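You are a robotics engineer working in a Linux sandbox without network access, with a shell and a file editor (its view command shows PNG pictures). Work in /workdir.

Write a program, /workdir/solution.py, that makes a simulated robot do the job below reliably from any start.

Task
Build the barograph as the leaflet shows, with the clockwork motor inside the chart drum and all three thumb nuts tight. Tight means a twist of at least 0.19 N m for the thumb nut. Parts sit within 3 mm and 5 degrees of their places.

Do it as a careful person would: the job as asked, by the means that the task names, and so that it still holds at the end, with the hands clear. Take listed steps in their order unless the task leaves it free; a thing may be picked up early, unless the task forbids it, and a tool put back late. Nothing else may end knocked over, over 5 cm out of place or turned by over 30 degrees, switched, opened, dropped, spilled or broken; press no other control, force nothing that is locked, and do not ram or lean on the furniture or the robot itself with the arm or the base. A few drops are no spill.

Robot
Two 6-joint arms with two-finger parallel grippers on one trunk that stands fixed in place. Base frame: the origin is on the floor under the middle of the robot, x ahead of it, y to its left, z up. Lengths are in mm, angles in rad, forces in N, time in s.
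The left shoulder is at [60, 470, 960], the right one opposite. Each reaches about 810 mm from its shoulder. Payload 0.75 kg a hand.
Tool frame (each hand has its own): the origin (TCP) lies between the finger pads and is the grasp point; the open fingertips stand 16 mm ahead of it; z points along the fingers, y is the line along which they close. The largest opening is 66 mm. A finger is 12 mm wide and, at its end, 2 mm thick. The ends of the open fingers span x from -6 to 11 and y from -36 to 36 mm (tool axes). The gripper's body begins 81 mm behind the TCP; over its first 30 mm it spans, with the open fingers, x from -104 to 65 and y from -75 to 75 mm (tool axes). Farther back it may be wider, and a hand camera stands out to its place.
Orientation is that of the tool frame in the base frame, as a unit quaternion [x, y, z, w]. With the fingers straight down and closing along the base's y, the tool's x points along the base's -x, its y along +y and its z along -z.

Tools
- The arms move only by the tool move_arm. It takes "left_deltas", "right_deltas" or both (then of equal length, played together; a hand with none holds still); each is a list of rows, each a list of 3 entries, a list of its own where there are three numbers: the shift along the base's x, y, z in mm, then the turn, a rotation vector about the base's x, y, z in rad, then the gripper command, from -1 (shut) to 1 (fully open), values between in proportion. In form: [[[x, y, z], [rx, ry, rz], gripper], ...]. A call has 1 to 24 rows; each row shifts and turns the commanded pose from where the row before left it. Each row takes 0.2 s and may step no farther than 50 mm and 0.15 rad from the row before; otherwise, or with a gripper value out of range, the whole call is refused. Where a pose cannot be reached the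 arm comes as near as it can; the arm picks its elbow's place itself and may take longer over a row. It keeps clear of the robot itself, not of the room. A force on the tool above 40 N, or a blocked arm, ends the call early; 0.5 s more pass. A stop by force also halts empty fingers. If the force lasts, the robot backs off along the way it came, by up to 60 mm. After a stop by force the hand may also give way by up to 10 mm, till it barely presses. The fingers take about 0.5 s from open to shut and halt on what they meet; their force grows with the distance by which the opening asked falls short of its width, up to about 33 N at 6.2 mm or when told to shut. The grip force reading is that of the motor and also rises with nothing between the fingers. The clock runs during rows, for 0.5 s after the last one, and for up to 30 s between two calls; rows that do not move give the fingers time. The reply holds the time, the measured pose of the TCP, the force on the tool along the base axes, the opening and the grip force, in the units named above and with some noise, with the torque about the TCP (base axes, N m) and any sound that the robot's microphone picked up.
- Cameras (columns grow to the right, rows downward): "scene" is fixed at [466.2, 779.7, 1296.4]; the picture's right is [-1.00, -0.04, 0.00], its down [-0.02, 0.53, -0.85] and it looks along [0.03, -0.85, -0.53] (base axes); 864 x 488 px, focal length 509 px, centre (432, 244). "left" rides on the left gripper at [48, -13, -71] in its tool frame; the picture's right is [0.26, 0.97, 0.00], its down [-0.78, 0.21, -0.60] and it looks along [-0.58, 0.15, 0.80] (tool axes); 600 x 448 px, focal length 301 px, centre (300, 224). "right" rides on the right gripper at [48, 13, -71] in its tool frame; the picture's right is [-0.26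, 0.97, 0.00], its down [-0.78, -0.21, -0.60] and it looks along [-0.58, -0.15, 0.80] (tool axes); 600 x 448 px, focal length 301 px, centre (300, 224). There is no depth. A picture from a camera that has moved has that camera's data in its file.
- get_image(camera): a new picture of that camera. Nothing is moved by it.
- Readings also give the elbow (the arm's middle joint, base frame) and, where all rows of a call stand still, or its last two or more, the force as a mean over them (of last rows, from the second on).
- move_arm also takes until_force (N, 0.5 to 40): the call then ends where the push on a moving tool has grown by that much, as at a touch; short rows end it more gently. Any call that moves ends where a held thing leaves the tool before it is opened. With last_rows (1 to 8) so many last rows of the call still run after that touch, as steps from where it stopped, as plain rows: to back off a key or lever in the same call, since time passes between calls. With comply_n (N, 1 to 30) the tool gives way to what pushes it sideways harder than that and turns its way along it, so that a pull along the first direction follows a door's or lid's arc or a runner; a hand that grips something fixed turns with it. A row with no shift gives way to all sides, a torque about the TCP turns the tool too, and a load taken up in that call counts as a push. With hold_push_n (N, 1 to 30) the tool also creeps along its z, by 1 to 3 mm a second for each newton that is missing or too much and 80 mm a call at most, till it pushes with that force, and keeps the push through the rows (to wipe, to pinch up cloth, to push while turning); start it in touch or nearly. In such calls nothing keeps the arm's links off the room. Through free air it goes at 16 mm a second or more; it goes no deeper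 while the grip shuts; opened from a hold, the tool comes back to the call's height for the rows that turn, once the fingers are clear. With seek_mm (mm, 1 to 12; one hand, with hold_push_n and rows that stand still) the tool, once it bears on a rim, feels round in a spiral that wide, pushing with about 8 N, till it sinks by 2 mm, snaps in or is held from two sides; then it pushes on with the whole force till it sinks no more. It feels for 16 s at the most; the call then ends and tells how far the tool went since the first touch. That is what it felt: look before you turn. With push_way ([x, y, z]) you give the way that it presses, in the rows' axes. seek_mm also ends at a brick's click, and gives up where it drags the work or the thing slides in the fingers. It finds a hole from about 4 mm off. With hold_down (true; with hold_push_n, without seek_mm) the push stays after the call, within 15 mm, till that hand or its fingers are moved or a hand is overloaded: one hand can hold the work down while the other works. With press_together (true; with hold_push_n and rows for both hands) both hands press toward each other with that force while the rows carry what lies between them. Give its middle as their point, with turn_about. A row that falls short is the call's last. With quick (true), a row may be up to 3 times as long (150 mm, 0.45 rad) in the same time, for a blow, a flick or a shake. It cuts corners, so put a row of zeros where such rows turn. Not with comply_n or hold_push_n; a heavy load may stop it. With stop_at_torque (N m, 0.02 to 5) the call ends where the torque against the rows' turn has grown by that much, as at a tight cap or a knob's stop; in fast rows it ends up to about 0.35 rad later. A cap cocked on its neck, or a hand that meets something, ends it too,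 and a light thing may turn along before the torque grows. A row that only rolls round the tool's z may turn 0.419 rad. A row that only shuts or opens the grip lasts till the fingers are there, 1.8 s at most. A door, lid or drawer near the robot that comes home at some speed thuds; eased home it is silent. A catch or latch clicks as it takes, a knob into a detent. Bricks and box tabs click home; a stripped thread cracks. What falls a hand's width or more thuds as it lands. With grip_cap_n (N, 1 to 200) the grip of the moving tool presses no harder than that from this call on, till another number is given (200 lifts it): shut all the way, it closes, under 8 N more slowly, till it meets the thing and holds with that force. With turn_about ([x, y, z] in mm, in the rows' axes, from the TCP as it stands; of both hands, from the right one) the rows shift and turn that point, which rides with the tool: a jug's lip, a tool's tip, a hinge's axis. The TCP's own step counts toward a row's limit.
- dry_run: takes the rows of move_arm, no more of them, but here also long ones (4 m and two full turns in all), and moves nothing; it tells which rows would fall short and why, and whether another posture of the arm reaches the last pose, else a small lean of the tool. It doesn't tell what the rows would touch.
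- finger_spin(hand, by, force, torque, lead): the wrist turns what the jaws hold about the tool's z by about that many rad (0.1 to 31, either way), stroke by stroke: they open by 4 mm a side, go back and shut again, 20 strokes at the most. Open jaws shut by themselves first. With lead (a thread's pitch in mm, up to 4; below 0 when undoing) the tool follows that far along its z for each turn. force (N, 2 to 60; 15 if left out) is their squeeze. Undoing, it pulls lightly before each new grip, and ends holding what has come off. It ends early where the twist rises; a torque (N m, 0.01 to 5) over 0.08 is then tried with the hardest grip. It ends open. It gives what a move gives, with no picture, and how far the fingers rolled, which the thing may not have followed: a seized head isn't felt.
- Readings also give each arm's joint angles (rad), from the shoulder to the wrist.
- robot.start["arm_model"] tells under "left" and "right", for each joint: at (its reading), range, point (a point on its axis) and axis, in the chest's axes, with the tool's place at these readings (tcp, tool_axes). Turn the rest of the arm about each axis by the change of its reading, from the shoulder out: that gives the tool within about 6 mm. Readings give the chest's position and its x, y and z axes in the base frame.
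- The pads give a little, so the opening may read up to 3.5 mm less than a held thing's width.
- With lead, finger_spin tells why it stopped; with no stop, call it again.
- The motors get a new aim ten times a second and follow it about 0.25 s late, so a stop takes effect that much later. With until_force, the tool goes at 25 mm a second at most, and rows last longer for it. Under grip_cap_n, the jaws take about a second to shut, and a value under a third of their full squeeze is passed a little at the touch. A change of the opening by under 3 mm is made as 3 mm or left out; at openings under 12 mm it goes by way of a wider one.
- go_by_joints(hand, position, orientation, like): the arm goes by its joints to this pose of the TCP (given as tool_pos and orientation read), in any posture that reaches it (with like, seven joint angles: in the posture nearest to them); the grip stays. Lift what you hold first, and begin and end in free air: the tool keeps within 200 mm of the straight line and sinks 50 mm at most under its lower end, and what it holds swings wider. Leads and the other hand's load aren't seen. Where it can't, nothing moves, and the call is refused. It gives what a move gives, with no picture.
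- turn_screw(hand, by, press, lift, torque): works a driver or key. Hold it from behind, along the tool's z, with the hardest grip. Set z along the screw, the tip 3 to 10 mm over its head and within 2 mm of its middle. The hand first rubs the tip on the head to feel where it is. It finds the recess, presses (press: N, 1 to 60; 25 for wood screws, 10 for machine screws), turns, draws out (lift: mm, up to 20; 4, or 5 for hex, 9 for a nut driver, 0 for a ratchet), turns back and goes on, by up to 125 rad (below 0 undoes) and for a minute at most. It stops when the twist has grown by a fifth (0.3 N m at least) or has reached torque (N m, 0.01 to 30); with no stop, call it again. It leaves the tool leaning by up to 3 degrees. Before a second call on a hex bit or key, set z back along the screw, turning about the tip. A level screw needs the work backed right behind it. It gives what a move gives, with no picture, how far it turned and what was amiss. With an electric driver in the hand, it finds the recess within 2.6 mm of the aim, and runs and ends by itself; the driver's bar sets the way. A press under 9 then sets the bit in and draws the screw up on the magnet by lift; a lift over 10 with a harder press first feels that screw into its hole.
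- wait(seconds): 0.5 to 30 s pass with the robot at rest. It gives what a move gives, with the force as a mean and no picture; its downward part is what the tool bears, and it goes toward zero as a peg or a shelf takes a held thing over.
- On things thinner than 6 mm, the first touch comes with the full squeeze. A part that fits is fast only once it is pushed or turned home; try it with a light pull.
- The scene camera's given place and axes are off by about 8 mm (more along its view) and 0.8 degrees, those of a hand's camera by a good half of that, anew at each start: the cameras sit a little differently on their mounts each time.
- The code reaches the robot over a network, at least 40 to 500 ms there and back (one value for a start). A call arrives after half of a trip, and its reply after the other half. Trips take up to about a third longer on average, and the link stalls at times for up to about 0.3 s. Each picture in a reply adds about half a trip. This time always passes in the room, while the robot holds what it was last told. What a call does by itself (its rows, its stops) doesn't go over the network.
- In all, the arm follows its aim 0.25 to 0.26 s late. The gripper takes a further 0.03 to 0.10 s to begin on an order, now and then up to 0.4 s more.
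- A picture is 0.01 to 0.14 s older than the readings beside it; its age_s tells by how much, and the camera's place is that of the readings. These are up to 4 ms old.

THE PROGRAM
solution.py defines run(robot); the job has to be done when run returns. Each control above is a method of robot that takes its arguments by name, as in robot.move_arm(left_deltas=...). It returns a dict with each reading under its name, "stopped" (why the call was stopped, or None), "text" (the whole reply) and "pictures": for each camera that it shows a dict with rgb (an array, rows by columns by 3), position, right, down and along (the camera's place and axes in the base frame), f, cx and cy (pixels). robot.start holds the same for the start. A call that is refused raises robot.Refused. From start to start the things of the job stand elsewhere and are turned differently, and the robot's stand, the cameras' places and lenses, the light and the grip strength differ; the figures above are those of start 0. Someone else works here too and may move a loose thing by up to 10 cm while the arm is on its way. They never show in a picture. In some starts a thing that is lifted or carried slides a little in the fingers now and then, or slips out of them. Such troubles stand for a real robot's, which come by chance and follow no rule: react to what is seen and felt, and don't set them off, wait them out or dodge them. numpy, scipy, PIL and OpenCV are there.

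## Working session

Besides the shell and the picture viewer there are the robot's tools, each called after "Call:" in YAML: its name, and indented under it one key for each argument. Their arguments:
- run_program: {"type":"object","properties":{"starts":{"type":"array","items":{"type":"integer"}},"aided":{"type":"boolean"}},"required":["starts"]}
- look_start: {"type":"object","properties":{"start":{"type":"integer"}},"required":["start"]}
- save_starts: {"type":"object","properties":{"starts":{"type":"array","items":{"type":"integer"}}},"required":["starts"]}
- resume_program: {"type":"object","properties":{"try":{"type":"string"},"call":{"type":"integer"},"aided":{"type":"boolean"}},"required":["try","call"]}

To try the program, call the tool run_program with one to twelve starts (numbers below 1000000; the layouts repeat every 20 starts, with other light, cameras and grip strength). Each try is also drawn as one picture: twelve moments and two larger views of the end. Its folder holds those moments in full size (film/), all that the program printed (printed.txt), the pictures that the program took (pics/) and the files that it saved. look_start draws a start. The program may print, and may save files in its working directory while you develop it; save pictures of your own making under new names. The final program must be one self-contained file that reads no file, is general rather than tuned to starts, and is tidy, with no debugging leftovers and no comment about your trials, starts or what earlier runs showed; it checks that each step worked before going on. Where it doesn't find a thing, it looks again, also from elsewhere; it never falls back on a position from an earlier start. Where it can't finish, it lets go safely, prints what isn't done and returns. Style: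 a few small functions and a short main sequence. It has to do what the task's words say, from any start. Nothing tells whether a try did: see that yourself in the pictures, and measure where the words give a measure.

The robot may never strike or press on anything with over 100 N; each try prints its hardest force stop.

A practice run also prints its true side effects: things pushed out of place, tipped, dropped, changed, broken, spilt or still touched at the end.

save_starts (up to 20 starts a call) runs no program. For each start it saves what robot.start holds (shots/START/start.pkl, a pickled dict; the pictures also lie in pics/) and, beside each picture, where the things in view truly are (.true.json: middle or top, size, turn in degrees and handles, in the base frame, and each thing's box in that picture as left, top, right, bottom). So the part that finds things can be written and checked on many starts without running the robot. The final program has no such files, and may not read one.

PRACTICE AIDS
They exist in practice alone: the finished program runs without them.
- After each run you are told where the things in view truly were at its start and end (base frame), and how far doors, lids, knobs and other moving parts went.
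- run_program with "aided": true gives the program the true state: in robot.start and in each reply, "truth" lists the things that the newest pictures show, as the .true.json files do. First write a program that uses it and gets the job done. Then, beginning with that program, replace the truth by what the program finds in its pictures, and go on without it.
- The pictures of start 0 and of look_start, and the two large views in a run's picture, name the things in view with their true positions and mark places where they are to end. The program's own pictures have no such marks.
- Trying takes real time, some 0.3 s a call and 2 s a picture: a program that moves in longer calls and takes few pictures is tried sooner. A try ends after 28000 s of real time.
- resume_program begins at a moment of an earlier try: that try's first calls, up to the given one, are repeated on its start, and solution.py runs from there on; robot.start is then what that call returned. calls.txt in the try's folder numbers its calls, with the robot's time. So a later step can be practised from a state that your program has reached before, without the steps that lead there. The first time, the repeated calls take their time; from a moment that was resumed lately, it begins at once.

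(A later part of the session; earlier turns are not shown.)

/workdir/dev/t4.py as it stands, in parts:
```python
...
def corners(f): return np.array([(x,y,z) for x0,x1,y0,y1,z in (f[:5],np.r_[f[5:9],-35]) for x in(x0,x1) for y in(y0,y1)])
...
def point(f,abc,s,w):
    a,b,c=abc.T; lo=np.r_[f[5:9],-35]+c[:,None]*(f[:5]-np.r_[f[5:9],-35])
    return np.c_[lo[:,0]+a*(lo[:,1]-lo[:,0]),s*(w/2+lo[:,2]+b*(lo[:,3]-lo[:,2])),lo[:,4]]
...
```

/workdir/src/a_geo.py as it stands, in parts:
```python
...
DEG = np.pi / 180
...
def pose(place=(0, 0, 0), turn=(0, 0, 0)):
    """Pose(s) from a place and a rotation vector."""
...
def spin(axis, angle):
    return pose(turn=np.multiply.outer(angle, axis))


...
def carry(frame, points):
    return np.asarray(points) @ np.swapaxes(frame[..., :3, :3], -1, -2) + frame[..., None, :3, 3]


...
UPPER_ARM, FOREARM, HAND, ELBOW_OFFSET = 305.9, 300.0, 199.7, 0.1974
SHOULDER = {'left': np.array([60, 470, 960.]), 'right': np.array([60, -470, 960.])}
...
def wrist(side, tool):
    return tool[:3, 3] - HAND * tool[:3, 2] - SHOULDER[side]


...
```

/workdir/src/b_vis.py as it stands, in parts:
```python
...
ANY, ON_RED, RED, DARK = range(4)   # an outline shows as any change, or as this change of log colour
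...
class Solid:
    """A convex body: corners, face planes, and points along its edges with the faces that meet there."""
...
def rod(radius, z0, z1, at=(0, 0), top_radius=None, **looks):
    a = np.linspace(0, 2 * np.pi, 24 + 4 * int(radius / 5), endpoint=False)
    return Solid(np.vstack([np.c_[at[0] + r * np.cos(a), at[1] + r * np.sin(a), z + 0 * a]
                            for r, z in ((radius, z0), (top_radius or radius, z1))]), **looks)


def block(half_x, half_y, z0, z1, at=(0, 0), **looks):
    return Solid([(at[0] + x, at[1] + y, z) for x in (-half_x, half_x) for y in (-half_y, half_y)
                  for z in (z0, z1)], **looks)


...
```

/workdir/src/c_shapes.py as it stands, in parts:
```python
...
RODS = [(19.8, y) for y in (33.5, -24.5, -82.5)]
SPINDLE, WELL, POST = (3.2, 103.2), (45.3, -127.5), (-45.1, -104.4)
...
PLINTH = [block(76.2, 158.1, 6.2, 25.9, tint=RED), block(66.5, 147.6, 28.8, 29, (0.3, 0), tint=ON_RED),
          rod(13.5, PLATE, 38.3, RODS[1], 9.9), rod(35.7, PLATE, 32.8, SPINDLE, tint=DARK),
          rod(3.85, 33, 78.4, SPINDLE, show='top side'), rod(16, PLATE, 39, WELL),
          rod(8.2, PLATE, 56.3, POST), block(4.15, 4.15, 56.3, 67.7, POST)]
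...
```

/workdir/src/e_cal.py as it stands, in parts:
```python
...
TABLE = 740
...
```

```bash
cd /workdir; cat src/c_shapes.py src/d_arm.py src/e_cal.py
```

```text
# ---------------------------------------------------------------- the kit (origins: middle of the underside)

RODS = [(19.8, y) for y in (33.5, -24.5, -82.5)]
SPINDLE, WELL, POST = (3.2, 103.2), (45.3, -127.5), (-45.1, -104.4)
PLATE = 30
PLINTH = [block(76.2, 158.1, 6.2, 25.9, tint=RED), block(66.5, 147.6, 28.8, 29, (0.3, 0), tint=ON_RED),
          rod(13.5, PLATE, 38.3, RODS[1], 9.9), rod(35.7, PLATE, 32.8, SPINDLE, tint=DARK),
          rod(3.85, 33, 78.4, SPINDLE, show='top side'), rod(16, PLATE, 39, WELL),
          rod(8.2, PLATE, 56.3, POST), block(4.15, 4.15, 56.3, 67.7, POST)]
for place, height in zip(RODS, (144, 112, 144)):
    PLINTH += [rod(2.85, PLATE, height - 2, place, show='side'),
               rod(2.9, height - 2, height - 0.2, place, 1.8, show='top side')]
PLINTH += [rod(3, PLATE, 30.2, (x, y), show='top') for x in (-57.8, 57.8) for y in (-139.7, 139.7)]


def fingers(opening, whole=False):
    """Both fingers in the tool's frame: their straight ends, or all that the hand's camera sees of them."""
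    cuts = [[(-0.64, 9.2, 0, 1.9, 16.3), (-18.1, 19.9, 4.7, 23.6, -35)]]
    if whole:
        cuts += [[(-18.1, 19.9, 4.7, 23.6, -35), (-27, 33, 2, 50, -50), (-27, 33, 2, 50, -60)]]
    return [Solid([(x, side * (y + opening / 2), z) for x0, x1, y0, y1, z in piece for x in (x0, x1) for y in (y0, y1)],
                  DARK, 'top side') for piece in cuts for side in (1, -1)]


# ---------------------------------------------------------------- one arm

OPEN = 66
FRICTION = np.array([[2, 26, 24, 4, 5, 4], [-2, -16, 4, -4, -5, -4]]) / 1000   # joint minus command: falling, rising


class Trouble(Exception):
    """A step did not work."""


class Arm:
    """An arm commanded joint by joint, so that each joint's friction can be allowed for."""

    def __init__(self, robot, side):
        self.robot, self.side = robot, side
        self.offsets, self.mount, self.given_mount = np.zeros(6), None, None
        self.lag, self.rising = FRICTION.copy(), np.ones(6, bool)
        self.opening = OPEN
        self.note(robot.start)

    def note(self, reply):
        self.reply, self.width = reply, reply[self.side + '_grip_width']
        self.read = pose(reply[self.side + '_tool_pos'], Rotation.from_quat(reply[self.side + '_orientation']).as_rotvec())
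        self.joints = backward(self.side, self.read) + self.offsets
        self.tool = forward(self.side, self.joints)

    def reset_command(self):
        """In free air: sets the command to the pose as read, so that it is known again."""
        self.aim, self.want = self.joints - self.offsets, self.joints
        self.peak = self.want
        self.note(self.robot.go_by_joints(hand=self.side, position=self.read[:3, 3].tolist(),
                                          orientation=Rotation.from_matrix(self.read[:3, :3]).as_quat().tolist(),
                                          like=list(self.reply[self.side + '_joint angles'])))

    def rows(self, path):
        """Rows that take the joints along a path."""
        rows, grip = [], 2 * self.opening / OPEN - 1
        for self.want in path:
            self.peak = np.where(self.rising == (self.want > self.peak), self.want, self.peak)
            turns = abs(self.want - self.peak) > 0.0015
            self.rising, self.peak = self.rising ^ turns, np.where(turns, self.want, self.peak)
            aim = self.want - self.offsets - np.where(self.rising, self.lag[1], self.lag[0])
            old, new = forward(self.side, np.array([self.aim, aim]))
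            shift, turn = (new - old)[:3, 3], to_six(new @ inv(old))[3:]
            count = int(max(norm(shift) / 48, norm(turn) / 0.145)) + 1
            rows += [[(shift / count).tolist(), (turn / count).tolist(), grip]] * count
            self.aim = aim
        return rows

    def line(self, goal, pace):
        """Joint path from where the tool is straight to a pose, at most `pace` mm a row, easing out."""
        self.want = self.peak = self.joints
        shift, turn = (goal - self.tool)[:3, 3], to_six(goal @ inv(self.tool))[3:]
        count = int(1.5 * max(norm(shift), 300 * norm(turn)) / pace) + 1
        return [backward(self.side, pose(self.tool[:3, 3] + t * shift, t * turn) @ pose(turn=to_six(self.tool)[3:]))
                for t in np.sin(np.arange(1, count + 1) / count * np.pi / 2)]

    def follow(self, path, rest=0):
        drive({self: self.rows(list(path) + [path[-1]] * rest)})

    def go(self, goal, pace=45, within=None):
        """Moves through free air; with `within`, corrects till the tool is that near."""
        for _ in range(6 if within else 1):
            before = self.joints
            self.follow(self.line(goal, pace), rest=1)
            seen = self.joints - self.offsets - self.aim
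            asked = abs(self.want - before) > 0.0015
            for way in (0, 1):
                learn = asked & (self.rising == way) & (not self.reply['stopped'])
                self.lag[way, learn] += 0.7 * (seen - self.lag[way])[learn]
            self.lag = self.lag.clip(FRICTION - 0.025, FRICTION + 0.025)
            if within and norm((self.tool - goal)[:3, 3]) < within:
                break
            pace = min(pace, 3)

    def set_opening(self, opening):
        self.opening = float(np.clip(opening, 0, OPEN))
        self.follow([self.want], rest=2)

    def look(self):
        """A picture, with the camera's pose, the tool's pose and the joints as read."""
        picture = self.robot.get_image(camera=self.side)['pictures'][self.side]
        given = pose(picture['position'], Rotation.from_matrix(
            np.transpose([picture[k] for k in ('right', 'down', 'along')])).as_rotvec())
        if self.mount is None:
            self.mount = self.given_mount = inv(self.read) @ given
        view = View(picture)
        view.read = backward(self.side, given @ inv(self.given_mount))
        view.tool = forward(self.side, view.read + self.offsets)
        view.camera = view.tool @ self.mount
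        return view

    def hide_fingers(self, view):
        view.cover(fingers(self.width, whole=True), inv(self.mount), 3)

    def viewpoint(self, target, heading, lean, distance, roll=0):
        """A tool pose that shows a point between the fingertips, from `distance` or as near as the arm reaches."""
        tool = tool_pose((0, 0, 0), MIRROR[self.side] * heading * DEG, lean * DEG) @ spin(Z, MIRROR[self.side] * roll * DEG)
        eye = (self.mount if self.mount is not None else pose((48, 0, -71)))[:3, 3]
        ray = tool[:3, :3] @ ((8, 0, 16) - eye)
        tool[:3, 3] = target - tool[:3, :3] @ eye - distance * ray / norm(ray)
        w = wrist(self.side, tool)
        tool[:2, 3] -= w[:2] * max(0, 1 - np.sqrt(585**2 - w[2]**2) / norm(w[:2]))
        return tool


def drive(rows):
    """Plays the rows of one arm, or of both together."""
    count = max(map(len, rows.values()))
    for first in range(0, count, 24):
        robot = next(iter(rows)).robot
        reply = robot.move_arm(**{arm.side + '_deltas': (own + [[[0, 0, 0], [0, 0, 0], own[-1][2]]] * count)
                                  [first:min(first + 24, count)] for arm, own in rows.items()})
        for arm in rows:
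            arm.note(reply)
        if reply['stopped']:
            break


# ---------------------------------------------------------------- calibration on the plinth and the fingers

TABLE = 740
MOUNT_DOUBT = np.array([6, 6, 6, .008, .008, .008])
ARM_DOUBT = np.r_[.03, .01, .01, .06, .015, .035, MOUNT_DOUBT]
VIEWPOINTS = [(15, 28, 350, 0), (35, 20, 290, 20), (20, 40, 360, 60), (75, 45, 370, 60), (75, 20, 300, -20),
              (75, 25, 320, -40), (10, 35, 390, -60)]   # heading, lean, distance, roll


def doubt(*sigmas):
    return np.diag(np.square(sigmas))


def park(arm):
    arm.go(tool_pose((330, -MIRROR[arm.side] * 400, 1000), 0, 10 * DEG))


class Calibration:
    """Least squares for the plinth's place and heading, and each arm's joint offsets and camera mount."""

    def __init__(self, arms):
        self.arms, self.sightings = arms, []
        self.prior = np.r_[45, 60, 0.08, ARM_DOUBT, ARM_DOUBT]
        self.x, self.spread = np.zeros(27), np.diag(self.prior**2)

    def plinth(self, x):
        return pose((565 + x[0], -50 + x[1], TABLE), x[2] * Z)

    def expect(self, x, arm, joints):
        """The pose in the arm's camera of the plinth (or, without joints, of the fingers)."""
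        own = x[3 + 12 * self.arms.index(arm):][:12]
        mount = from_six(own[6:]) @ arm.given_mount
        return inv(mount) if joints is None else inv(forward(arm.side, joints + own[:6]) @ mount) @ self.plinth(x)

    def misfits(self, x):
        return [root @ to_six(back @ self.expect(x, arm, joints)) for arm, joints, back, root in self.sightings]

    def add(self, view, arm, shape, joints, noise):
        guess = self.expect(self.x, arm, joints)
        slope = np.array([to_six(inv(guess) @ self.expect(self.x + 1e-5 * e, arm, joints)) for e in np.eye(27)]) / 1e-5
        for seed in range(3):
            found, spread, share = view.fit(shape, guess, 2 * slope.T @ self.spread @ slope + 9 * noise, True, seed)
            if share > 0.4:
                self.sightings.append((arm, joints, inv(found), inv(np.linalg.cholesky(2 * spread + noise))))
                self.solve()
                return True
        return False

    def solve(self):
        result = least_squares(lambda x: np.concatenate(self.misfits(x) + [x / self.prior]), self.x,
                               loss='soft_l1', f_scale=2, x_scale=self.prior, max_nfev=12)
        self.x, self.spread = result.x, inv(result.jac.T @ result.jac)
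        for arm, own in zip(self.arms, self.x[3:].reshape(2, 12)):
            if arm.given_mount is not None:
                arm.offsets, arm.mount = own[:6], from_six(own[6:]) @ arm.given_mount
                arm.note(arm.reply)


def calibrate(arms):
    """Looks at the plinth from several sides with each hand. Returns the plinth's pose."""
    fit = Calibration(arms)
    for arm in arms:
        seen = 0
        for heading, lean, distance, roll in VIEWPOINTS:
            arm.go(arm.viewpoint(fit.plinth(fit.x)[:3, 3] + 50 * Z, heading, lean, distance, roll))
            arm.follow([arm.want])
            view = arm.look()
            if seen < 3:
                fit.add(view, arm, fingers(arm.width), None, doubt(.15, .15, .15, .002, .002, .002))
            arm.hide_fingers(view)
            seen += fit.add(view, arm, PLINTH, view.read, doubt(.4, .4, .4, .0015, .0015, .0015))
        park(arm)
    return fit
```

```bash
cd /workdir; cat dev/mk.sh dev/hook.py dev/x1.py dev/lib.py dev/t7.py
```

```text
#!/bin/bash
# usage: mk.sh experiment.py [checkpoint.pkl]
cd /workdir; cat src/[a-y]_*.py dev/hook.py $1 > solution.py
if [ -n "$2" ]; then echo "SAVED='$(base64 -w0 $2)'" >> solution.py; fi
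python3 -m py_compile solution.py && wc -l solution.py

# ---- development hooks
import sys, pickle, time
np.set_printoptions(precision=2, suppress=True, linewidth=200)
LOG = []; COUNT = [0]; CALLS = [0]
def draw(v, shape, T, txt=''):
    im = v.rgb[..., ::-1].copy(); im[v.free == 0] = im[v.free == 0] * .8 + [30, 0, 0]
    e = outline(shape, inv(T)[:3, 3]); at, n, w = v.project(e, T); off, cl, fr = v.nearest_edges(at, n, e[:, 7], 2)
    for i, p in enumerate(at):
        if np.abs(p).max() < 2000: cv2.circle(im, tuple(np.rint(p * 8).astype(int).tolist()), 5, (255, 255, 0) if not fr[i] else (0, 255, 0) if abs(off[i]) < .8 and cl[i] > .3 else (0, 0, 255), -1, cv2.LINE_AA, 3)
    im = im[::-1, ::-1].copy(); cv2.putText(im, txt, (4, 14), 0, .5, (0, 255, 255)); return im
_fit = View.fit
def _fit2(self, shape, frame, spread, *a, **k):
    out = _fit(self, shape, frame, spread, *a, **k); COUNT[0] += 1
    who = sys._getframe(1).f_code.co_name
    print('   fit %03d pic %d %s n=%d share %.2f moved' % (COUNT[0], self.number, who, len(shape), out[2]), to_six(inv(frame) @ out[0]) * [1, 1, 1, 57, 57, 57], 'sd', np.sqrt(np.diag(out[1])) * [1, 1, 1, 57, 57, 57])
    cv2.imwrite('fit%03d.jpg' % COUNT[0], draw(self, shape, out[0], '%d %s %.2f' % (COUNT[0], who, out[2])))
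    return out
View.fit = _fit2
_look = Arm.look
def _look2(self, *a, **k):
    v = _look(self, *a, **k); v.number = len(LOG)
    LOG.append(dict(kind='pic', side=self.side, png=cv2.imencode('.png', v.rgb)[1], camera=v.camera, tool=v.tool, mount=self.mount, width=self.width, read=v.read, truth=self.robot.truth, call=CALLS[0]))
    return v
Arm.look = _look2
class Spy:
    def __init__(s, robot): s.r, s.start, s.Refused, s.truth = robot, robot.start, robot.Refused, robot.start.get('truth')
    def __getattr__(s, name):
        def call(**kw):
            rep = getattr(s.r, name)(**kw); CALLS[0] += 1
            if name == 'get_image': s.truth = rep.get('truth')
            if rep.get('stopped'): print('   STOPPED', CALLS[0], rep['stopped'])
            for l in rep.get('text', '').split('\n'):
                if any(w in l.lower() for w in ('sound', 'thud', 'click', 'crack', 'hear')): print('   SOUND', CALLS[0], l)
            return rep
        return call
def truth(robot, name):
    t = robot.truth; t = t['things'] if isinstance(t, dict) else t
    return [(x['centre'], x['yaw'], x['tilt']) for x in t or [] if name in x['name']]
def state(a): return '%s call %d t %.0f at %s F %s M %s w %.1f f %.1f' % (a.side, CALLS[0], a.reply['t'], a.tool[:3, 3], np.array(a.reply[a.side + '_wrist_force']), np.array(a.reply[a.side + '_moment']), a.width, a.reply[a.side + '_finger_force'])
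def checkpoint(name, arms, **more):
    print('CHECKPOINT', name, 'call', CALLS[0])
    pickle.dump(dict(call=CALLS[0], arms=[{k: v for k, v in a.__dict__.items() if k not in ('robot', 'reply')} for a in arms], **more), open('cp_%s.pkl' % name, 'wb'))
def restore(robot):
    import base64
    cp = pickle.loads(base64.b64decode(SAVED)); arms = [Arm(robot, a['side']) for a in cp['arms']]; CALLS[0] = cp['call']
    for a, d in zip(arms, cp['arms']): a.__dict__.update(d)
    return arms, cp
def run(robot):
    sys.stdout = open('out.txt', 'w'); t0 = time.time(); c0 = time.process_time()
    try: main(Spy(robot))
    except Exception:
        import traceback; traceback.print_exc(file=sys.stdout)
    finally:
        print('real %.0f s cpu %.0f s calls %d pics %d' % (time.time() - t0, time.process_time() - c0, CALLS[0], len(LOG)))
        pickle.dump(LOG, open('log.pkl', 'wb')); sys.stdout.close(); sys.stdout = sys.__stdout__
def main(robot):
    arms = [Arm(robot, s) for s in ('left', 'right')]; L, R = arms
    for a in arms: a.reset_command(); park(a); print(state(a))
    fit = calibrate(arms); P = fit.plinth(fit.x)
    print('plinth', to_six(P), truth(robot, 'plinth')); print(fit.x[3:].reshape(2, 12) * np.r_[[57.3] * 6, 1, 1, 1, [57.3] * 3]); print(np.array([norm(m) for m in fit.misfits(fit.x)]))
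    print(L.lag * 1000, R.lag * 1000)
    checkpoint('cal', arms, P=P)
    for a, pts in ((L, [(-115, 265, 755), (-115, 408, 755), (-40, 335, 755), (66, 267, 770), (65, 377, 800)]), (R, [(-125, -290, 755), (-132, -395, 770), (-63, -329, 760), (0, -430, 770), (0, -300, 770), (78, -300, 790)])):
        for p in pts:
            for h, l, d in ((5, 0, 230), (45, 20, 190), (-30, 25, 190)):
                goal = a.viewpoint(np.r_[P[:2, 3] + p[:2], p[2]], h, l, d); goal[2, 3] = max(goal[2, 3], 885 if p[0] > -100 else 830)
                a.go(goal); e0 = (a.tool - goal)[:3, 3]; n = CALLS[0]; a.go(goal, 3, within=1); print('settle', e0, CALLS[0] - n, (a.tool - goal)[:3, 3]); a.look()
        park(a)
    print(L.lag * 1000, R.lag * 1000)
import sys,pickle,time,glob
for f in sorted(glob.glob('/workdir/src/[a-y]_*.py')): exec(compile(open(f).read(),f,'exec'))
np.set_printoptions(precision=2,suppress=True,linewidth=200)
def pics(run): return [e for e in pickle.load(open('/workdir/runs/'+run+'/log.pkl','rb')) if e['kind']=='pic']
def cam_of(pic):
    T=np.eye(4); T[:3,:3]=Rotation.from_matrix(np.array([pic['right'],pic['down'],pic['along']]).T).as_matrix(); T[:3,3]=pic['position']; return T
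def mont(ims,cols,out='/tmp/m.png'):
    ims=list(ims); h=max(i.shape[0] for i in ims); w=max(i.shape[1] for i in ims)
    ims=[np.pad(i,((0,h-i.shape[0]),(0,w-i.shape[1]),(0,0))) for i in ims]
    while len(ims)%cols: ims.append(ims[0]*0)
    cv2.imwrite(out,np.vstack([np.hstack(ims[i:i+cols]) for i in range(0,len(ims),cols)]))
def draw(v,shape,T,s=1,im=None,crop=None,txt='',flip=True):
    if im is None:
        im=v.rgb[...,::-1].copy(); im[v.free==0]=im[v.free==0]*.7+[40,0,0]
        im=cv2.resize(im,None,fx=s,fy=s,interpolation=cv2.INTER_CUBIC)
    e=outline(shape,inv(T)[:3,3]); at,n,w=v.project(e,T); off,cl,fr=v.nearest_edges(at,n,e[:,7],2)
    for i,p in enumerate(at):
        if np.abs(p).max()<2000: cv2.circle(im,tuple(np.rint(((p+.5)*s-.5)*8).astype(int).tolist()),7,(255,255,0) if not fr[i] else (0,255,0) if abs(off[i])<.8 and cl[i]>.3 else (0,0,255),-1,cv2.LINE_AA,3)
    if crop:
        c=((at.min(0)+at.max(0))/2*s).clip(0,[600*s,448*s]).astype(int); im=np.pad(im,((crop,crop),(crop,crop),(0,0)))[c[1]:c[1]+2*crop,c[0]:c[0]+2*crop]
    if flip: im=im[::-1,::-1].copy()
    if txt: cv2.putText(im,txt,(4,14),0,.5,(0,255,255))
    return im
MOUNT={'left':pose((48.4,-12.3,-70.9),(-.543,-.419,1.263)),'right':pose((48.2,12.3,-70.7),(-.4476,-.583,1.7585))}
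def views(run):
    o=[]
    for e in pickle.load(open('/workdir/runs/'+run+'/log.pkl','rb')):
        if e['kind']!='pic': continue
        o.append(e)
    return o
def view(e,hide=True):
    v=View(dict(rgb=cv2.imdecode(e['png'],1),f=301.,cx=300.,cy=224.)); v.__dict__.update({k:e[k] for k in('camera','tool','read')})
    if hide: v.cover(fingers(e['width'],True),inv(e['mount']),3)
    return v
from t6 import *
SPEC.update(
capsule=[['disc','r',0,0,25.8,25.8,.5,10.5,{}],['bore','r',0,0,3.4,3.4,11,11.05,dict(show='top',tint=DARK)]],
nut=[['wheel','r',0,0,12.7,12.7,3,14,{}],['bore','r',0,0,3.2,3.2,14,14.05,dict(show='top')]],
drum=[['can','r',0,0,32.3,32.3,0,74,dict(show='side foot')],['lid','r',0,0,33,33,74,79,{}],['knob','r',0,0,10,10,80,96,{}]],
pen=[['hub','b',0,0,8,8,0,26,{}],['blade','b',0,109,.8,101,18,24,{}],['weight','b',0,-35,8,9,13,29,dict(lying=1)],['stem','b',0,-17,2,9,19,23,dict(lying=1)]])
I['pen']=[(587.7,-480.7)]
ims=[]
for k in SPEC:
    S=build(SPEC[k]); allv=[]
    for p in I[k]:
        c=[]
        for v,e in zip(V,E):
            if (e['side']=='left')!=(p[1]>0): continue
            W=pose((p[0]+1,p[1]-2,756 if k in('beam','pen') else 748),-3*DEG*Z); T=inv(v.camera)@W; ed=outline(S,inv(T)[:3,3]); at,n,w=v.project(ed,T); fr=v.nearest_edges(at,n,ed[:,7],2)[2]
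            if fr.mean()>(.7 if k!='pen' else .4) and norm(T[:3,3])<330:
                T,C,q=v.fit(S,T,doubt(3,3,.3,.001,.001,.01),False); c.append((v,to_six(v.camera@T)))
        m=np.median([x[1] for x in c],0); print(k,p,m[:3]-[*p,0],m[5]/DEG,np.std([x[1] for x in c],0)[:2],len(c))
        allv+=[[v,inv(v.camera)@from_six(m)] for v,_ in c]
    out=tune(SPEC[k],allv,(5,4,3,2,2),prior=.3,free_pose=[.4,.4,.3,.001,.001,.002]); S=build(out); allv.sort(key=lambda x:norm(x[1][:3,3]))
    for v,T in allv[:3 if k!='pen' else 0]:
        at=v.project(outline(S,inv(T)[:3,3]),T)[0]; ims.append(draw(v,S,T,s=min(5,260/np.ptp(at,axis=0).max()),crop=150,txt=k))
    if k=='pen': ims+=[draw(v,[S[0]]+S[2:],T,s=3,crop=150) for v,T in allv[:3]]
mont(ims,6)
```

View /workdir/start0/pics/000_scene.png

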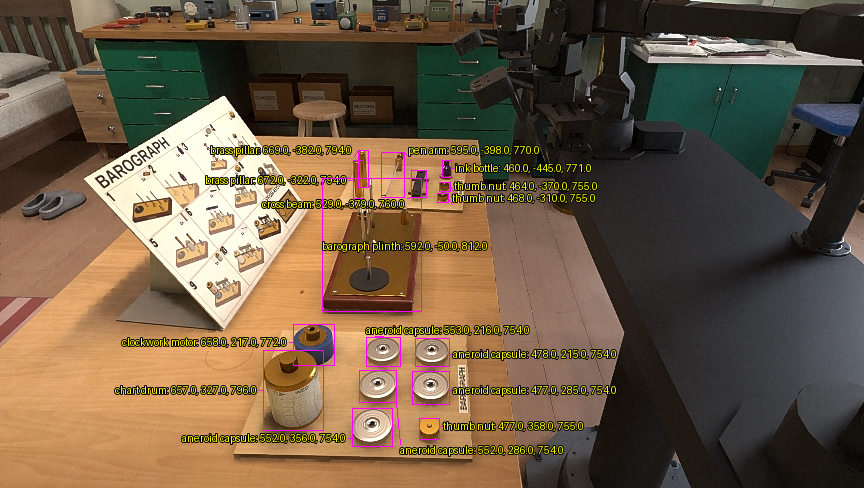

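```bash
cd /workdir; cat dev/t6.py; cat dev/tune.py; python3 - <<'E'
import json,glob
for f in sorted(glob.glob('shots/0/pics/*scene*.true.json')):
    d=json.load(open(f)); d=d['things'] if isinstance(d,dict) else d
    for t in d: print(t)
E
```

```text
from tune import *
SPEC=dict(
capsule=[['disc','r',0,0,26,26,1,10,{}],['bore','r',0,0,3.6,3.6,12,12.05,dict(show='top',tint=DARK)]],
nut=[['wheel','r',0,0,12.7,12.7,0,14,{}],['bore','r',0,0,3.2,3.2,14,14.05,dict(show='top')]],
bottle=[['body','r',0,0,12,12,0,28,dict(show='side top')],['neck','c',0,0,12,7.5,28,34,dict(show='side')],['cap','r',0,0,7.5,7.5,35,46,{}]],
pillar=[['tube','r',0,0,9,9,0,92,{}],['bore','r',0,0,3.8,3.8,92,92.05,dict(show='top',tint=DARK)]],
beam=[['bar','b',0,0,11,72,0,8,dict(tint=DARK)],['h1','r',0,58,4,4,8,8.05,dict(show='top')],['h2','r',0,-58,4,4,8,8.05,dict(show='top')]],
motor=[['case','r',0,0,29,29,0,30,{}],['gear','r',0,0,21,21,30,32,{}],['hub','r',0,0,10,10,32,48,{}],['bore','r',0,0,4,4,48,48.05,dict(show='top',tint=DARK)]],
drum=[['can','r',0,0,33,33,0,80,{}],['knob','r',0,0,10.5,10.5,80,97,{}]],
pen=[['hub','b',0,0,9,9,0,26,{}],['blade','b',0,105,1,96,17,22,{}],['weight','b',0,-39,8,10,11,27,{}]])
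E=views('008_start0')[14:]; V=[view(e) for e in E]
I=dict(capsule=[(478,215),(477,285),(553,216),(552,286),(552,356)],nut=[(468,-310),(464,-370),(477,358)],bottle=[(460,-445)],pillar=[(672,-322),(669,-382)],beam=[(529,-379)],motor=[(658,217)],drum=[(657,327)],pen=[(590,-476)])
if __name__=='__main__':
  ims=[]
  for k in SPEC:
    S=build(SPEC[k]); c=[]
    for p in I[k]:
        for v,e in zip(V,E):
            if (e['side']=='left')!=(p[1]>0): continue
            W=pose((p[0]+1,p[1]-2,756 if k in('beam','pen') else 748),-3*DEG*Z); T=inv(v.camera)@W; ed=outline(S,inv(T)[:3,3]); at,n,w=v.project(ed,T); fr=v.nearest_edges(at,n,ed[:,7],2)[2]
            if fr.mean()>(.9 if k!='pen' else .5): c.append((norm(T[:3,3]),v,T))
    c.sort(key=lambda x:x[0])
    for d,v,T in c[:4]:
        T,C,q=v.fit(S,T,doubt(3,3,.3,.001,.001,.02),True); ed=outline(S,inv(T)[:3,3]); at=v.project(ed,T)[0]; s=min(5,260/np.ptp(at,axis=0).max())
        ims.append(draw(v,S,T,s=s,crop=150,txt='%s %.2f'%(k,q)))
    while len(ims)%4: ims.append(ims[0]*0)
  mont([ims[i] for r in range(4) for i in list(range(8*r,8*r+3))+list(range(8*r+4,8*r+7))],6)
from lib import *
def build(spec,tag=False):
    o=[]
    for i,(name,k,x,y,hx,hy,z0,z1,kw) in enumerate(spec):
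        kw=dict(kw)
        if kw.pop('lying',0): s=Solid([(x+hx*np.cos(a),y+b*hy,(z0+z1)/2+(z1-z0)/2*np.sin(a)) for a in np.arange(24)*np.pi/12 for b in(-1,1)],**kw)
        else: s=rod(hx,z0,z1,(x,y),hy,**kw) if k!='b' else block(hx,hy,z0,z1,(x,y),**kw)
        if tag: s.edges[:,10]+=i/1000
        o.append(s)
    return o
def tune(spec,views,reaches=(4,3,3,2,2),prior=1.,free_pose=None,show=True):
    """views: list of [View,T]; returns new spec. free_pose: 6 sigmas, each view's pose is free by that much"""
    spec=[list(s) for s in spec]; n=len(spec)
    for reach in reaches:
        S=build(spec,True); A=np.array([s[2:8] for s in spec],float); kind=np.array([s[1] for s in spec]); D=[]
        for v,T in views:
            e=outline(S,inv(T)[:3,3]); at,nr,w=v.project(e,T); off,cl,fr=v.nearest_edges(at,nr,e[:,7],reach)
            i=np.rint(e[:,7]%1*1000).astype(int); a=A[i]; P=e[:,:3]
            g=np.stack([((v.pixels(carry(T,P+.01*d))-at)*nr).sum(1)/.01 for d in np.eye(3)],1)
            t=((P[:,2]-a[:,4])/(a[:,5]-a[:,4])).clip(0,1); rel=P[:,:2]-a[:,:2]; rad=(g[:,:2]*rel).sum(1)/norm(rel,axis=1); k=kind[i]
            Jl=np.c_[g[:,0],g[:,1],np.where(k=='b',g[:,0]*rel[:,0]/a[:,2],np.where(k=='c',rad*(1-t),rad)),np.where(k=='b',g[:,1]*rel[:,1]/a[:,3],np.where(k=='c',rad*t,0)),g[:,2]*(1-t),g[:,2]*t]
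            J=np.zeros((len(e),6*n)); J[np.arange(len(e))[:,None],6*i[:,None]+np.arange(6)]=Jl
            Jp=np.c_[g,np.cross(P,g)]*(0 if free_pose is None else np.array(free_pose))
            D.append([J,Jp,off,w*cl*fr,i,w*fr,np.zeros(6)])
        x=np.zeros(6*n)
        for _ in range(6):
            H=np.eye(6*n)*prior; b=0*x; keep=[]
            for d in D:
                J,Jp,off,w,i,_,y=d; W=w/(1+((off-J@x-Jp@y)/(.4*reach))**2)**2
                Hp=inv(Jp.T@(Jp*W[:,None])+np.eye(6)); C=J.T@(Jp*W[:,None]); bp=Jp.T@(W*off)
                H+=J.T@(J*W[:,None])-C@Hp@C.T; b+=J.T@(W*off)-C@Hp@bp; keep.append((Hp,C,bp,W))
            x=np.linalg.solve(H,b)
            for d,(Hp,C,bp,W) in zip(D,keep): d[6]=Hp@(bp-C.T@x)
        if free_pose is not None:
            for d,vw in zip(D,views): vw[1]=vw[1]@from_six(d[6]*free_pose)
        A+=x.reshape(n,6)
        for s,a in zip(spec,A):
            if s[1]=='r': a[3]=a[2]
            if a[5]<a[4]+.05: a[4]=a[5]-.05
            s[2:8]=a.tolist()
    sd=np.sqrt(np.diag(inv(H))).reshape(n,6)
    if show:
        for j,s in enumerate(spec):
            q=sum(k[3][d[4]==j].sum() for d,k in zip(D,keep)); tot=sum(d[5][d[4]==j].sum() for d in D)
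            print('%-8s'%s[0],' '.join('%7.2f%s'%(a,'?' if e>.3 else ' ') for a,e in zip(s[2:8],sd[j])),'q %.2f of %d'%(q/(tot+1e-9),tot))
    return spec
{'name': 'aneroid capsule', 'centre': [478.0, 215.0, 754.0], 'size': [52.0, 52.0, 12.0], 'yaw': -89.0, 'tilt': 0, 'foot_top_z': [748.0, 760.0], 'box': [415, 338, 449, 366]}
{'name': 'aneroid capsule', 'centre': [477.0, 285.0, 754.0], 'size': [52.0, 52.0, 12.0], 'yaw': -89.0, 'tilt': 0, 'foot_top_z': [748.0, 760.0], 'box': [412, 371, 449, 404]}
{'name': 'aneroid capsule', 'centre': [553.0, 216.0, 754.0], 'size': [52.0, 52.0, 12.0], 'yaw': -89.0, 'tilt': 0, 'foot_top_z': [748.0, 760.0], 'box': [366, 337, 400, 366]}
{'name': 'aneroid capsule', 'centre': [552.0, 286.0, 754.0], 'size': [52.0, 52.0, 12.0], 'yaw': -89.0, 'tilt': 0, 'foot_top_z': [748.0, 760.0], 'box': [359, 370, 396, 402]}
{'name': 'aneroid capsule', 'centre': [552.0, 356.0, 754.0], 'size': [52.0, 52.0, 12.0], 'yaw': -89.0, 'tilt': 0, 'foot_top_z': [748.0, 760.0], 'box': [352, 408, 392, 446]}
{'name': 'brass pillar', 'centre': [672.0, -322.0, 794.0], 'size': [18.0, 18.0, 92.0], 'yaw': -93.0, 'tilt': 0, 'foot_top_z': [748.0, 840.0], 'box': [353, 160, 363, 198]}
{'name': 'brass pillar', 'centre': [669.0, -382.0, 794.0], 'size': [18.0, 18.0, 92.0], 'yaw': -93.0, 'tilt': 0, 'foot_top_z': [748.0, 840.0], 'box': [358, 150, 368, 187]}
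{'name': 'cross beam', 'centre': [529.0, -379.0, 760.0], 'size': [144.0, 22.0, 8.0], 'yaw': -93.0, 'tilt': 0, 'foot_top_z': [756.0, 764.0], 'box': [411, 170, 426, 197]}
{'name': 'clockwork motor', 'centre': [658.0, 217.0, 772.0], 'size': [58.0, 58.0, 48.0], 'yaw': -89.0, 'tilt': 0, 'foot_top_z': [748.0, 796.0], 'box': [293, 324, 334, 365]}
{'name': 'chart drum', 'centre': [657.0, 327.0, 796.0], 'size': [66.0, 66.0, 97.0], 'yaw': -89.0, 'tilt': 0, 'foot_top_z': [748.0, 845.0], 'box': [263, 350, 323, 430]}
{'name': 'pen arm', 'centre': [595.0, -398.0, 770.0], 'size': [254.0, 22.0, 29.0], 'yaw': -93.0, 'tilt': 0, 'foot_top_z': [756.0, 785.0], 'box': [381, 152, 404, 197]}
{'name': 'ink bottle', 'centre': [460.0, -445.0, 771.0], 'size': [24.0, 24.0, 46.0], 'yaw': -93.0, 'tilt': 0, 'foot_top_z': [748.0, 794.0], 'box': [442, 160, 451, 177]}
{'name': 'thumb nut', 'centre': [468.0, -310.0, 755.0], 'size': [26.0, 26.0, 14.0], 'yaw': -93.0, 'tilt': 0, 'foot_top_z': [748.0, 762.0], 'box': [437, 193, 448, 202]}
{'name': 'thumb nut', 'centre': [464.0, -370.0, 755.0], 'size': [26.0, 26.0, 14.0], 'yaw': -93.0, 'tilt': 0, 'foot_top_z': [748.0, 762.0], 'box': [439, 182, 450, 191]}
{'name': 'thumb nut', 'centre': [477.0, 358.0, 755.0], 'size': [26.0, 26.0, 14.0], 'yaw': -89.0, 'tilt': 0, 'foot_top_z': [748.0, 762.0], 'box': [419, 418, 439, 439]}
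{'name': 'barograph plinth', 'centre': [592.0, -50.0, 812.0], 'size': [320.0, 156.0, 144.0], 'yaw': -90.0, 'tilt': 0, 'foot_top_z': [740.0, 884.0], 'box': [322, 178, 421, 311]}
```

```bash
cd /workdir; python3 - <<'E'
import pickle
s=pickle.load(open('shots/0/start.pkl','rb'))
for j in s['arm_model']['left']['joints'] if 'joints' in s['arm_model']['left'] else s['arm_model']['left']: print(j)
E
python3 - <<'E'
import re
p='/workdir/src/c_shapes.py'; s=open(p).read()
a,b=s.split('\n\ndef fingers')
a+='''

def bore(radius, z, at=(0, 0), tint=DARK):
    return rod(radius, z, z + 0.1, at, tint=tint, show='top')


def lying(solid, place):
    """A solid made along z, laid along y."""
    return Solid(carry(pose(place, -np.pi / 2 * X), solid.corners))


class Part:
    """A loose part: its shape, the width and height at which it is gripped, and where it was last seen."""

    def __init__(self, name, shape, width, grip, rest=8, long=False):
        self.name, self.shape, self.width, self.grip, self.rest, self.long = name, shape, width, grip, rest, long
        self.height = max(s.corners[:, 2].max() for s in shape)
        self.pose = None


def kit():
    """The loose parts, the easiest to recognise first."""
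    return [Part('drum', [rod(33.2, 0, 74, show='side foot'), rod(33, 74, 79), rod(10.7, 80, 97)], 21, 89),
            Part('motor', [rod(28.9, 0, 31), rod(21, 31, 33, show='top'), rod(10.7, 33, 48), bore(3.9, 48)], 21, 42),
            *[Part('capsule', [rod(26, 0.2, 11), bore(3.5, 11.8)], 52, 6) for _ in range(5)],
            Part('beam', [block(10.9, 71.9, 0, 8, tint=DARK), bore(3.35, 8, (0, 58), ANY), bore(3.35, 8, (0, -58), ANY)],
                 22, 4, 16, True),
            *[Part('pillar', [rod(8.8, 0, 92), bore(3.3, 92)], 18, 76) for _ in range(2)],
            Part('pen', [block(8, 8, 0, 26), block(0.5, 101, 17, 24, (0, 109)), lying(rod(8.3, -42, -23), 21 * Z),
                         lying(rod(1.7, -23, -8), 21 * Z)], 16, 16, 16, True),
            Part('bottle', [rod(11.7, 0, 28, show='side top'), rod(11.7, 28, 34, top_radius=7.2, show='side'),
                            rod(7.3, 35, 46)], 24, 22),
            *[Part('nut', [rod(12.75, 4.3, 13.7), bore(3.35, 13.9, tint=ANY)], 26, 10) for _ in range(3)]]
'''
open(p,'w').write(a+'\n\ndef fingers'+b+'''

def hand(opening):
    """The room that the gripper takes up, in the tool's frame."""
    cuts = (-6, 11, 3, 16.3), (-33, 30, 42, -81)
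    return [Solid([(x, side * (y + opening / 2), z) for x0, x1, y1, z in cuts for x in (x0, x1) for y in (0, y1)])
            for side in (1, -1)] + [block(38, 75, -200, -81), block(84.5, 36, -200, -81, (-19.5, 0)),
                                    block(16, 30, -81, -68, (49, 0))]
''')
E
cat > src/f_plan.py <<'E'


# ---------------------------------------------------------------- choosing how to hold things

REACH = 592
PAD = np.array([3, 0, 10.])     # the point of the tool that is set on a part's grip point
HEADINGS, LEANS = np.arange(-120, 121, 5) * DEG, np.arange(0, 53, 2.5) * DEG


def grip_pose(point, heading, lean):
    tool = spin(Z, heading) @ spin(Y, np.pi - np.asarray(lean))
    tool[..., :3, 3] = point - tool[..., :3, :3] @ PAD
    return tool


def within_reach(side, tool):
    """The pose, drawn in toward the shoulder as far as the arm needs."""
    w = wrist(side, tool)
    return pose(-w * [1, 1, 0] * max(0, 1 - np.sqrt(REACH**2 - w[2]**2) / norm(w[:2]))) @ tool


def surface(things):
    """Points on the things, in the base frame."""
    return np.vstack([carry(t.pose, np.vstack([s.corners, s.edges[:, :3]])) for t in things for s in t.shape])


def grip_costs(side, point, rise, opening, obstacles, headings):
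    """For each lean and heading, how awkward it is to move straight between `point` and `rise` above it."""
    tools = grip_pose(point, headings[None], LEANS[:, None])
    near = obstacles[(norm((obstacles - point)[:, :2], axis=1) < 220) & (obstacles[:, 2] > point[2] - 12)]
    near = np.unique((near / 2).round() * 2, axis=0)
    solids, room = hand(opening), np.full(tools.shape[:2], 12.)
    stretch = np.max([norm(wrist(side, pose(up * Z) @ tools), axis=-1) for up in (0, rise)], 0)
    for index in zip(*np.nonzero(stretch < REACH + 8)):
        points = carry(inv(tools[index]), near)
        room[index] = min([(points @ s.planes[:, :3].T + s.planes[:, 3]).max(1).min(initial=12) for s in solids]
                          + [carry(tools[index], s.corners)[:, 2].min() - TABLE - 14 for s in solids[2:]])
    outward = np.arctan2(*(point - SHOULDER[side])[1::-1])
    return (np.where(stretch < REACH + 8, (stretch - REACH + 12).clip(0)**2 / 40, np.inf) + (12 - room)**2 / 6
            + 4 * LEANS[:, None] + abs(headings - outward)), room, stretch
E
python3 - <<'E'
p='/workdir/src/a_geo.py'; s=open(p).read()
s=s.replace("return tool[:3, 3] - HAND * tool[:3, 2] - SHOULDER[side]","return tool[..., :3, 3] - HAND * tool[..., :3, 2] - SHOULDER[side]")
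open(p,'w').write(s)
E
cat > dev/t8.py <<'E'
from lib import *
K=kit(); g=lambda n:[p for p in K if p.name==n]
def best(side,pt,rise,op,obs,H=HEADINGS):
    c,room,st=grip_costs(side,np.array(pt,float),rise,op,obs,H); i=np.unravel_index(c.argmin(),c.shape)
    return '%s l%2.0f h%4.0f r%3.0f s%3.0f c%3.0f'%(side[0],LEANS[i[0]]/DEG,H[i[1]]/DEG,room[i],st[i],c[i])
for px in (492,442):
  for py in (0,-50,-100):
    pl=Part('plinth',PLINTH,0,0); pl.pose=pose((px,py,740)); obs=surface([pl]); W=lambda xy,z:(px+xy[0],py+xy[1],740+z); t=time.time()
    print(px,py)
    for h in (98,80,60,42): print('  caps',h,best('left',W(RODS[1],h+10),146-h,58,obs),'|',best('right',W(RODS[1],h+10),146-h,58,obs))
    print('  bottle',best('right',W(WELL,52),30,34,obs),'nutB',best('right',W(RODS[1],108),50,36,obs),'pilA',best('right',W(RODS[0],106),125,28,obs),'beam',best('right',W(RODS[1],128),35,32,obs[obs[:,2]<850],np.array([90*DEG])))
    print('  nutA',best('left',W(RODS[0],140),25,36,obs[obs[:,2]<850]),best('right',W(RODS[0],140),25,36,obs[obs[:,2]<850]),'t %.1f'%(time.time()-t))
E
python3 dev/t8.py
```

```text
at
range
point
axis
slides
tcp
tool_axes
492 0
  caps 98 l l35 h -75 r 11 s578 c  3 | r l20 h  55 r 11 s583 c  2
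  caps 80 l l40 h -75 r 11 s564 c  3 | r l40 h  75 r 11 s534 c  4
  caps 60 l l52 h   0 r 11 s576 c  5 | r l52 h   0 r 11 s534 c  5
  caps 42 l l52 h   0 r 11 s576 c  5 | r l52 h   0 r 11 s534 c  5
  bottle r l18 h  65 r 12 s539 c  2 nutB r l20 h  55 r 11 s583 c  2 pilA r l38 h  50 r 10 s580 c  3 beam r l30 h  90 r 12 s581 c  3
  nutA l l20 h -45 r 12 s577 c  1 r l32 h  50 r 12 s580 c  2 t 0.7
492 -50
  caps 98 l l48 h -75 r 11 s578 c  4 | r l12 h  45 r 12 s576 c  1
  caps 80 l l48 h -75 r 11 s578 c  4 | r l12 h  60 r 12 s578 c  1
  caps 60 l l52 h -10 r  6 s595 c 16 | r l52 h   0 r 11 s493 c  5
  caps 42 l l52 h -10 r  6 s595 c 16 | r l52 h   0 r 11 s493 c  5
  bottle r l18 h  65 r 12 s515 c  2 nutB r l12 h  45 r 12 s576 c  1 pilA r l28 h  45 r 10 s581 c  3 beam r l18 h  90 r 12 s581 c  2
  nutA l l30 h -45 r 12 s576 c  2 r l22 h  45 r 12 s580 c  2 t 0.8
492 -100
  caps 98 l l52 h -70 r  6 s595 c 15 | r l 2 h  40 r 12 s581 c  0
  caps 80 l l52 h -70 r  6 s595 c 15 | r l 2 h  45 r 12 s581 c  0
  caps 60 l l52 h -65 r  1 s591 c 25 | r l 2 h  45 r  8 s581 c  3
  caps 42 l l52 h -60 r -7 s588 c 67 | r l52 h   0 r 11 s454 c  5
  bottle r l18 h  65 r 12 s493 c  2 nutB r l 2 h  40 r 12 s582 c  0 pilA r l20 h  45 r 10 s576 c  2 beam r l 5 h  90 r 12 s580 c  1
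  nutA l l40 h -50 r 12 s579 c  3 r l15 h  40 r 12 s574 c  1 t 1.0
442 0
  caps 98 l l22 h -65 r 12 s577 c  2 | r l12 h  50 r 12 s575 c  1
  caps 80 l l40 h -75 r 11 s528 c  3 | r l12 h  60 r 12 s576 c  1
  caps 60 l l52 h   0 r 11 s552 c  5 | r l52 h   0 r 11 s509 c  5
  caps 42 l l52 h   0 r 11 s552 c  5 | r l52 h   0 r 11 s509 c  5
  bottle r l18 h  65 r 12 s498 c  2 nutB r l12 h  50 r 12 s576 c  1 pilA r l30 h  60 r 10 s577 c  3 beam r l15 h  90 r 12 s582 c  2
  nutA l l10 h -45 r 12 s580 c  1 r l25 h  50 r 12 s575 c  2 t 1.0
442 -50
  caps 98 l l35 h -75 r 11 s579 c  3 | r l 2 h  45 r 12 s576 c  0
  caps 80 l l40 h -75 r 11 s564 c  3 | r l 2 h  45 r 12 s576 c  0
  caps 60 l l52 h  -5 r  9 s585 c  7 | r l 2 h  45 r  8 s576 c  3
  caps 42 l l52 h  -5 r  9 s585 c  7 | r l52 h   0 r 11 s466 c  5
  bottle r l18 h  65 r 12 s471 c  2 nutB r l 2 h  45 r 12 s577 c  0 pilA r l20 h  50 r 10 s576 c  2 beam r l 2 h  90 r 12 s580 c  1
  nutA l l20 h -50 r 12 s580 c  1 r l15 h  50 r 12 s574 c  1 t 1.1
442 -100
  caps 98 l l48 h -75 r 11 s581 c  4 | r l 0 h  40 r 12 s552 c  0
  caps 80 l l48 h -75 r 11 s581 c  4 | r l 0 h  45 r 12 s552 c  0
  caps 60 l l52 h -65 r  1 s560 c 22 | r l 2 h  45 r  8 s544 c  3
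  caps 42 l l52 h -20 r -0 s596 c 35 | r l52 h   0 r 11 s424 c  5
  bottle r l18 h  65 r 12 s448 c  2 nutB r l 0 h  40 r 12 s553 c  0 pilA r l10 h  45 r 10 s579 c  1 beam r l 0 h  90 r 12 s553 c  1
  nutA l l30 h -55 r 12 s582 c  2 r l 5 h  45 r 12 s575 c  0 t 1.2
```

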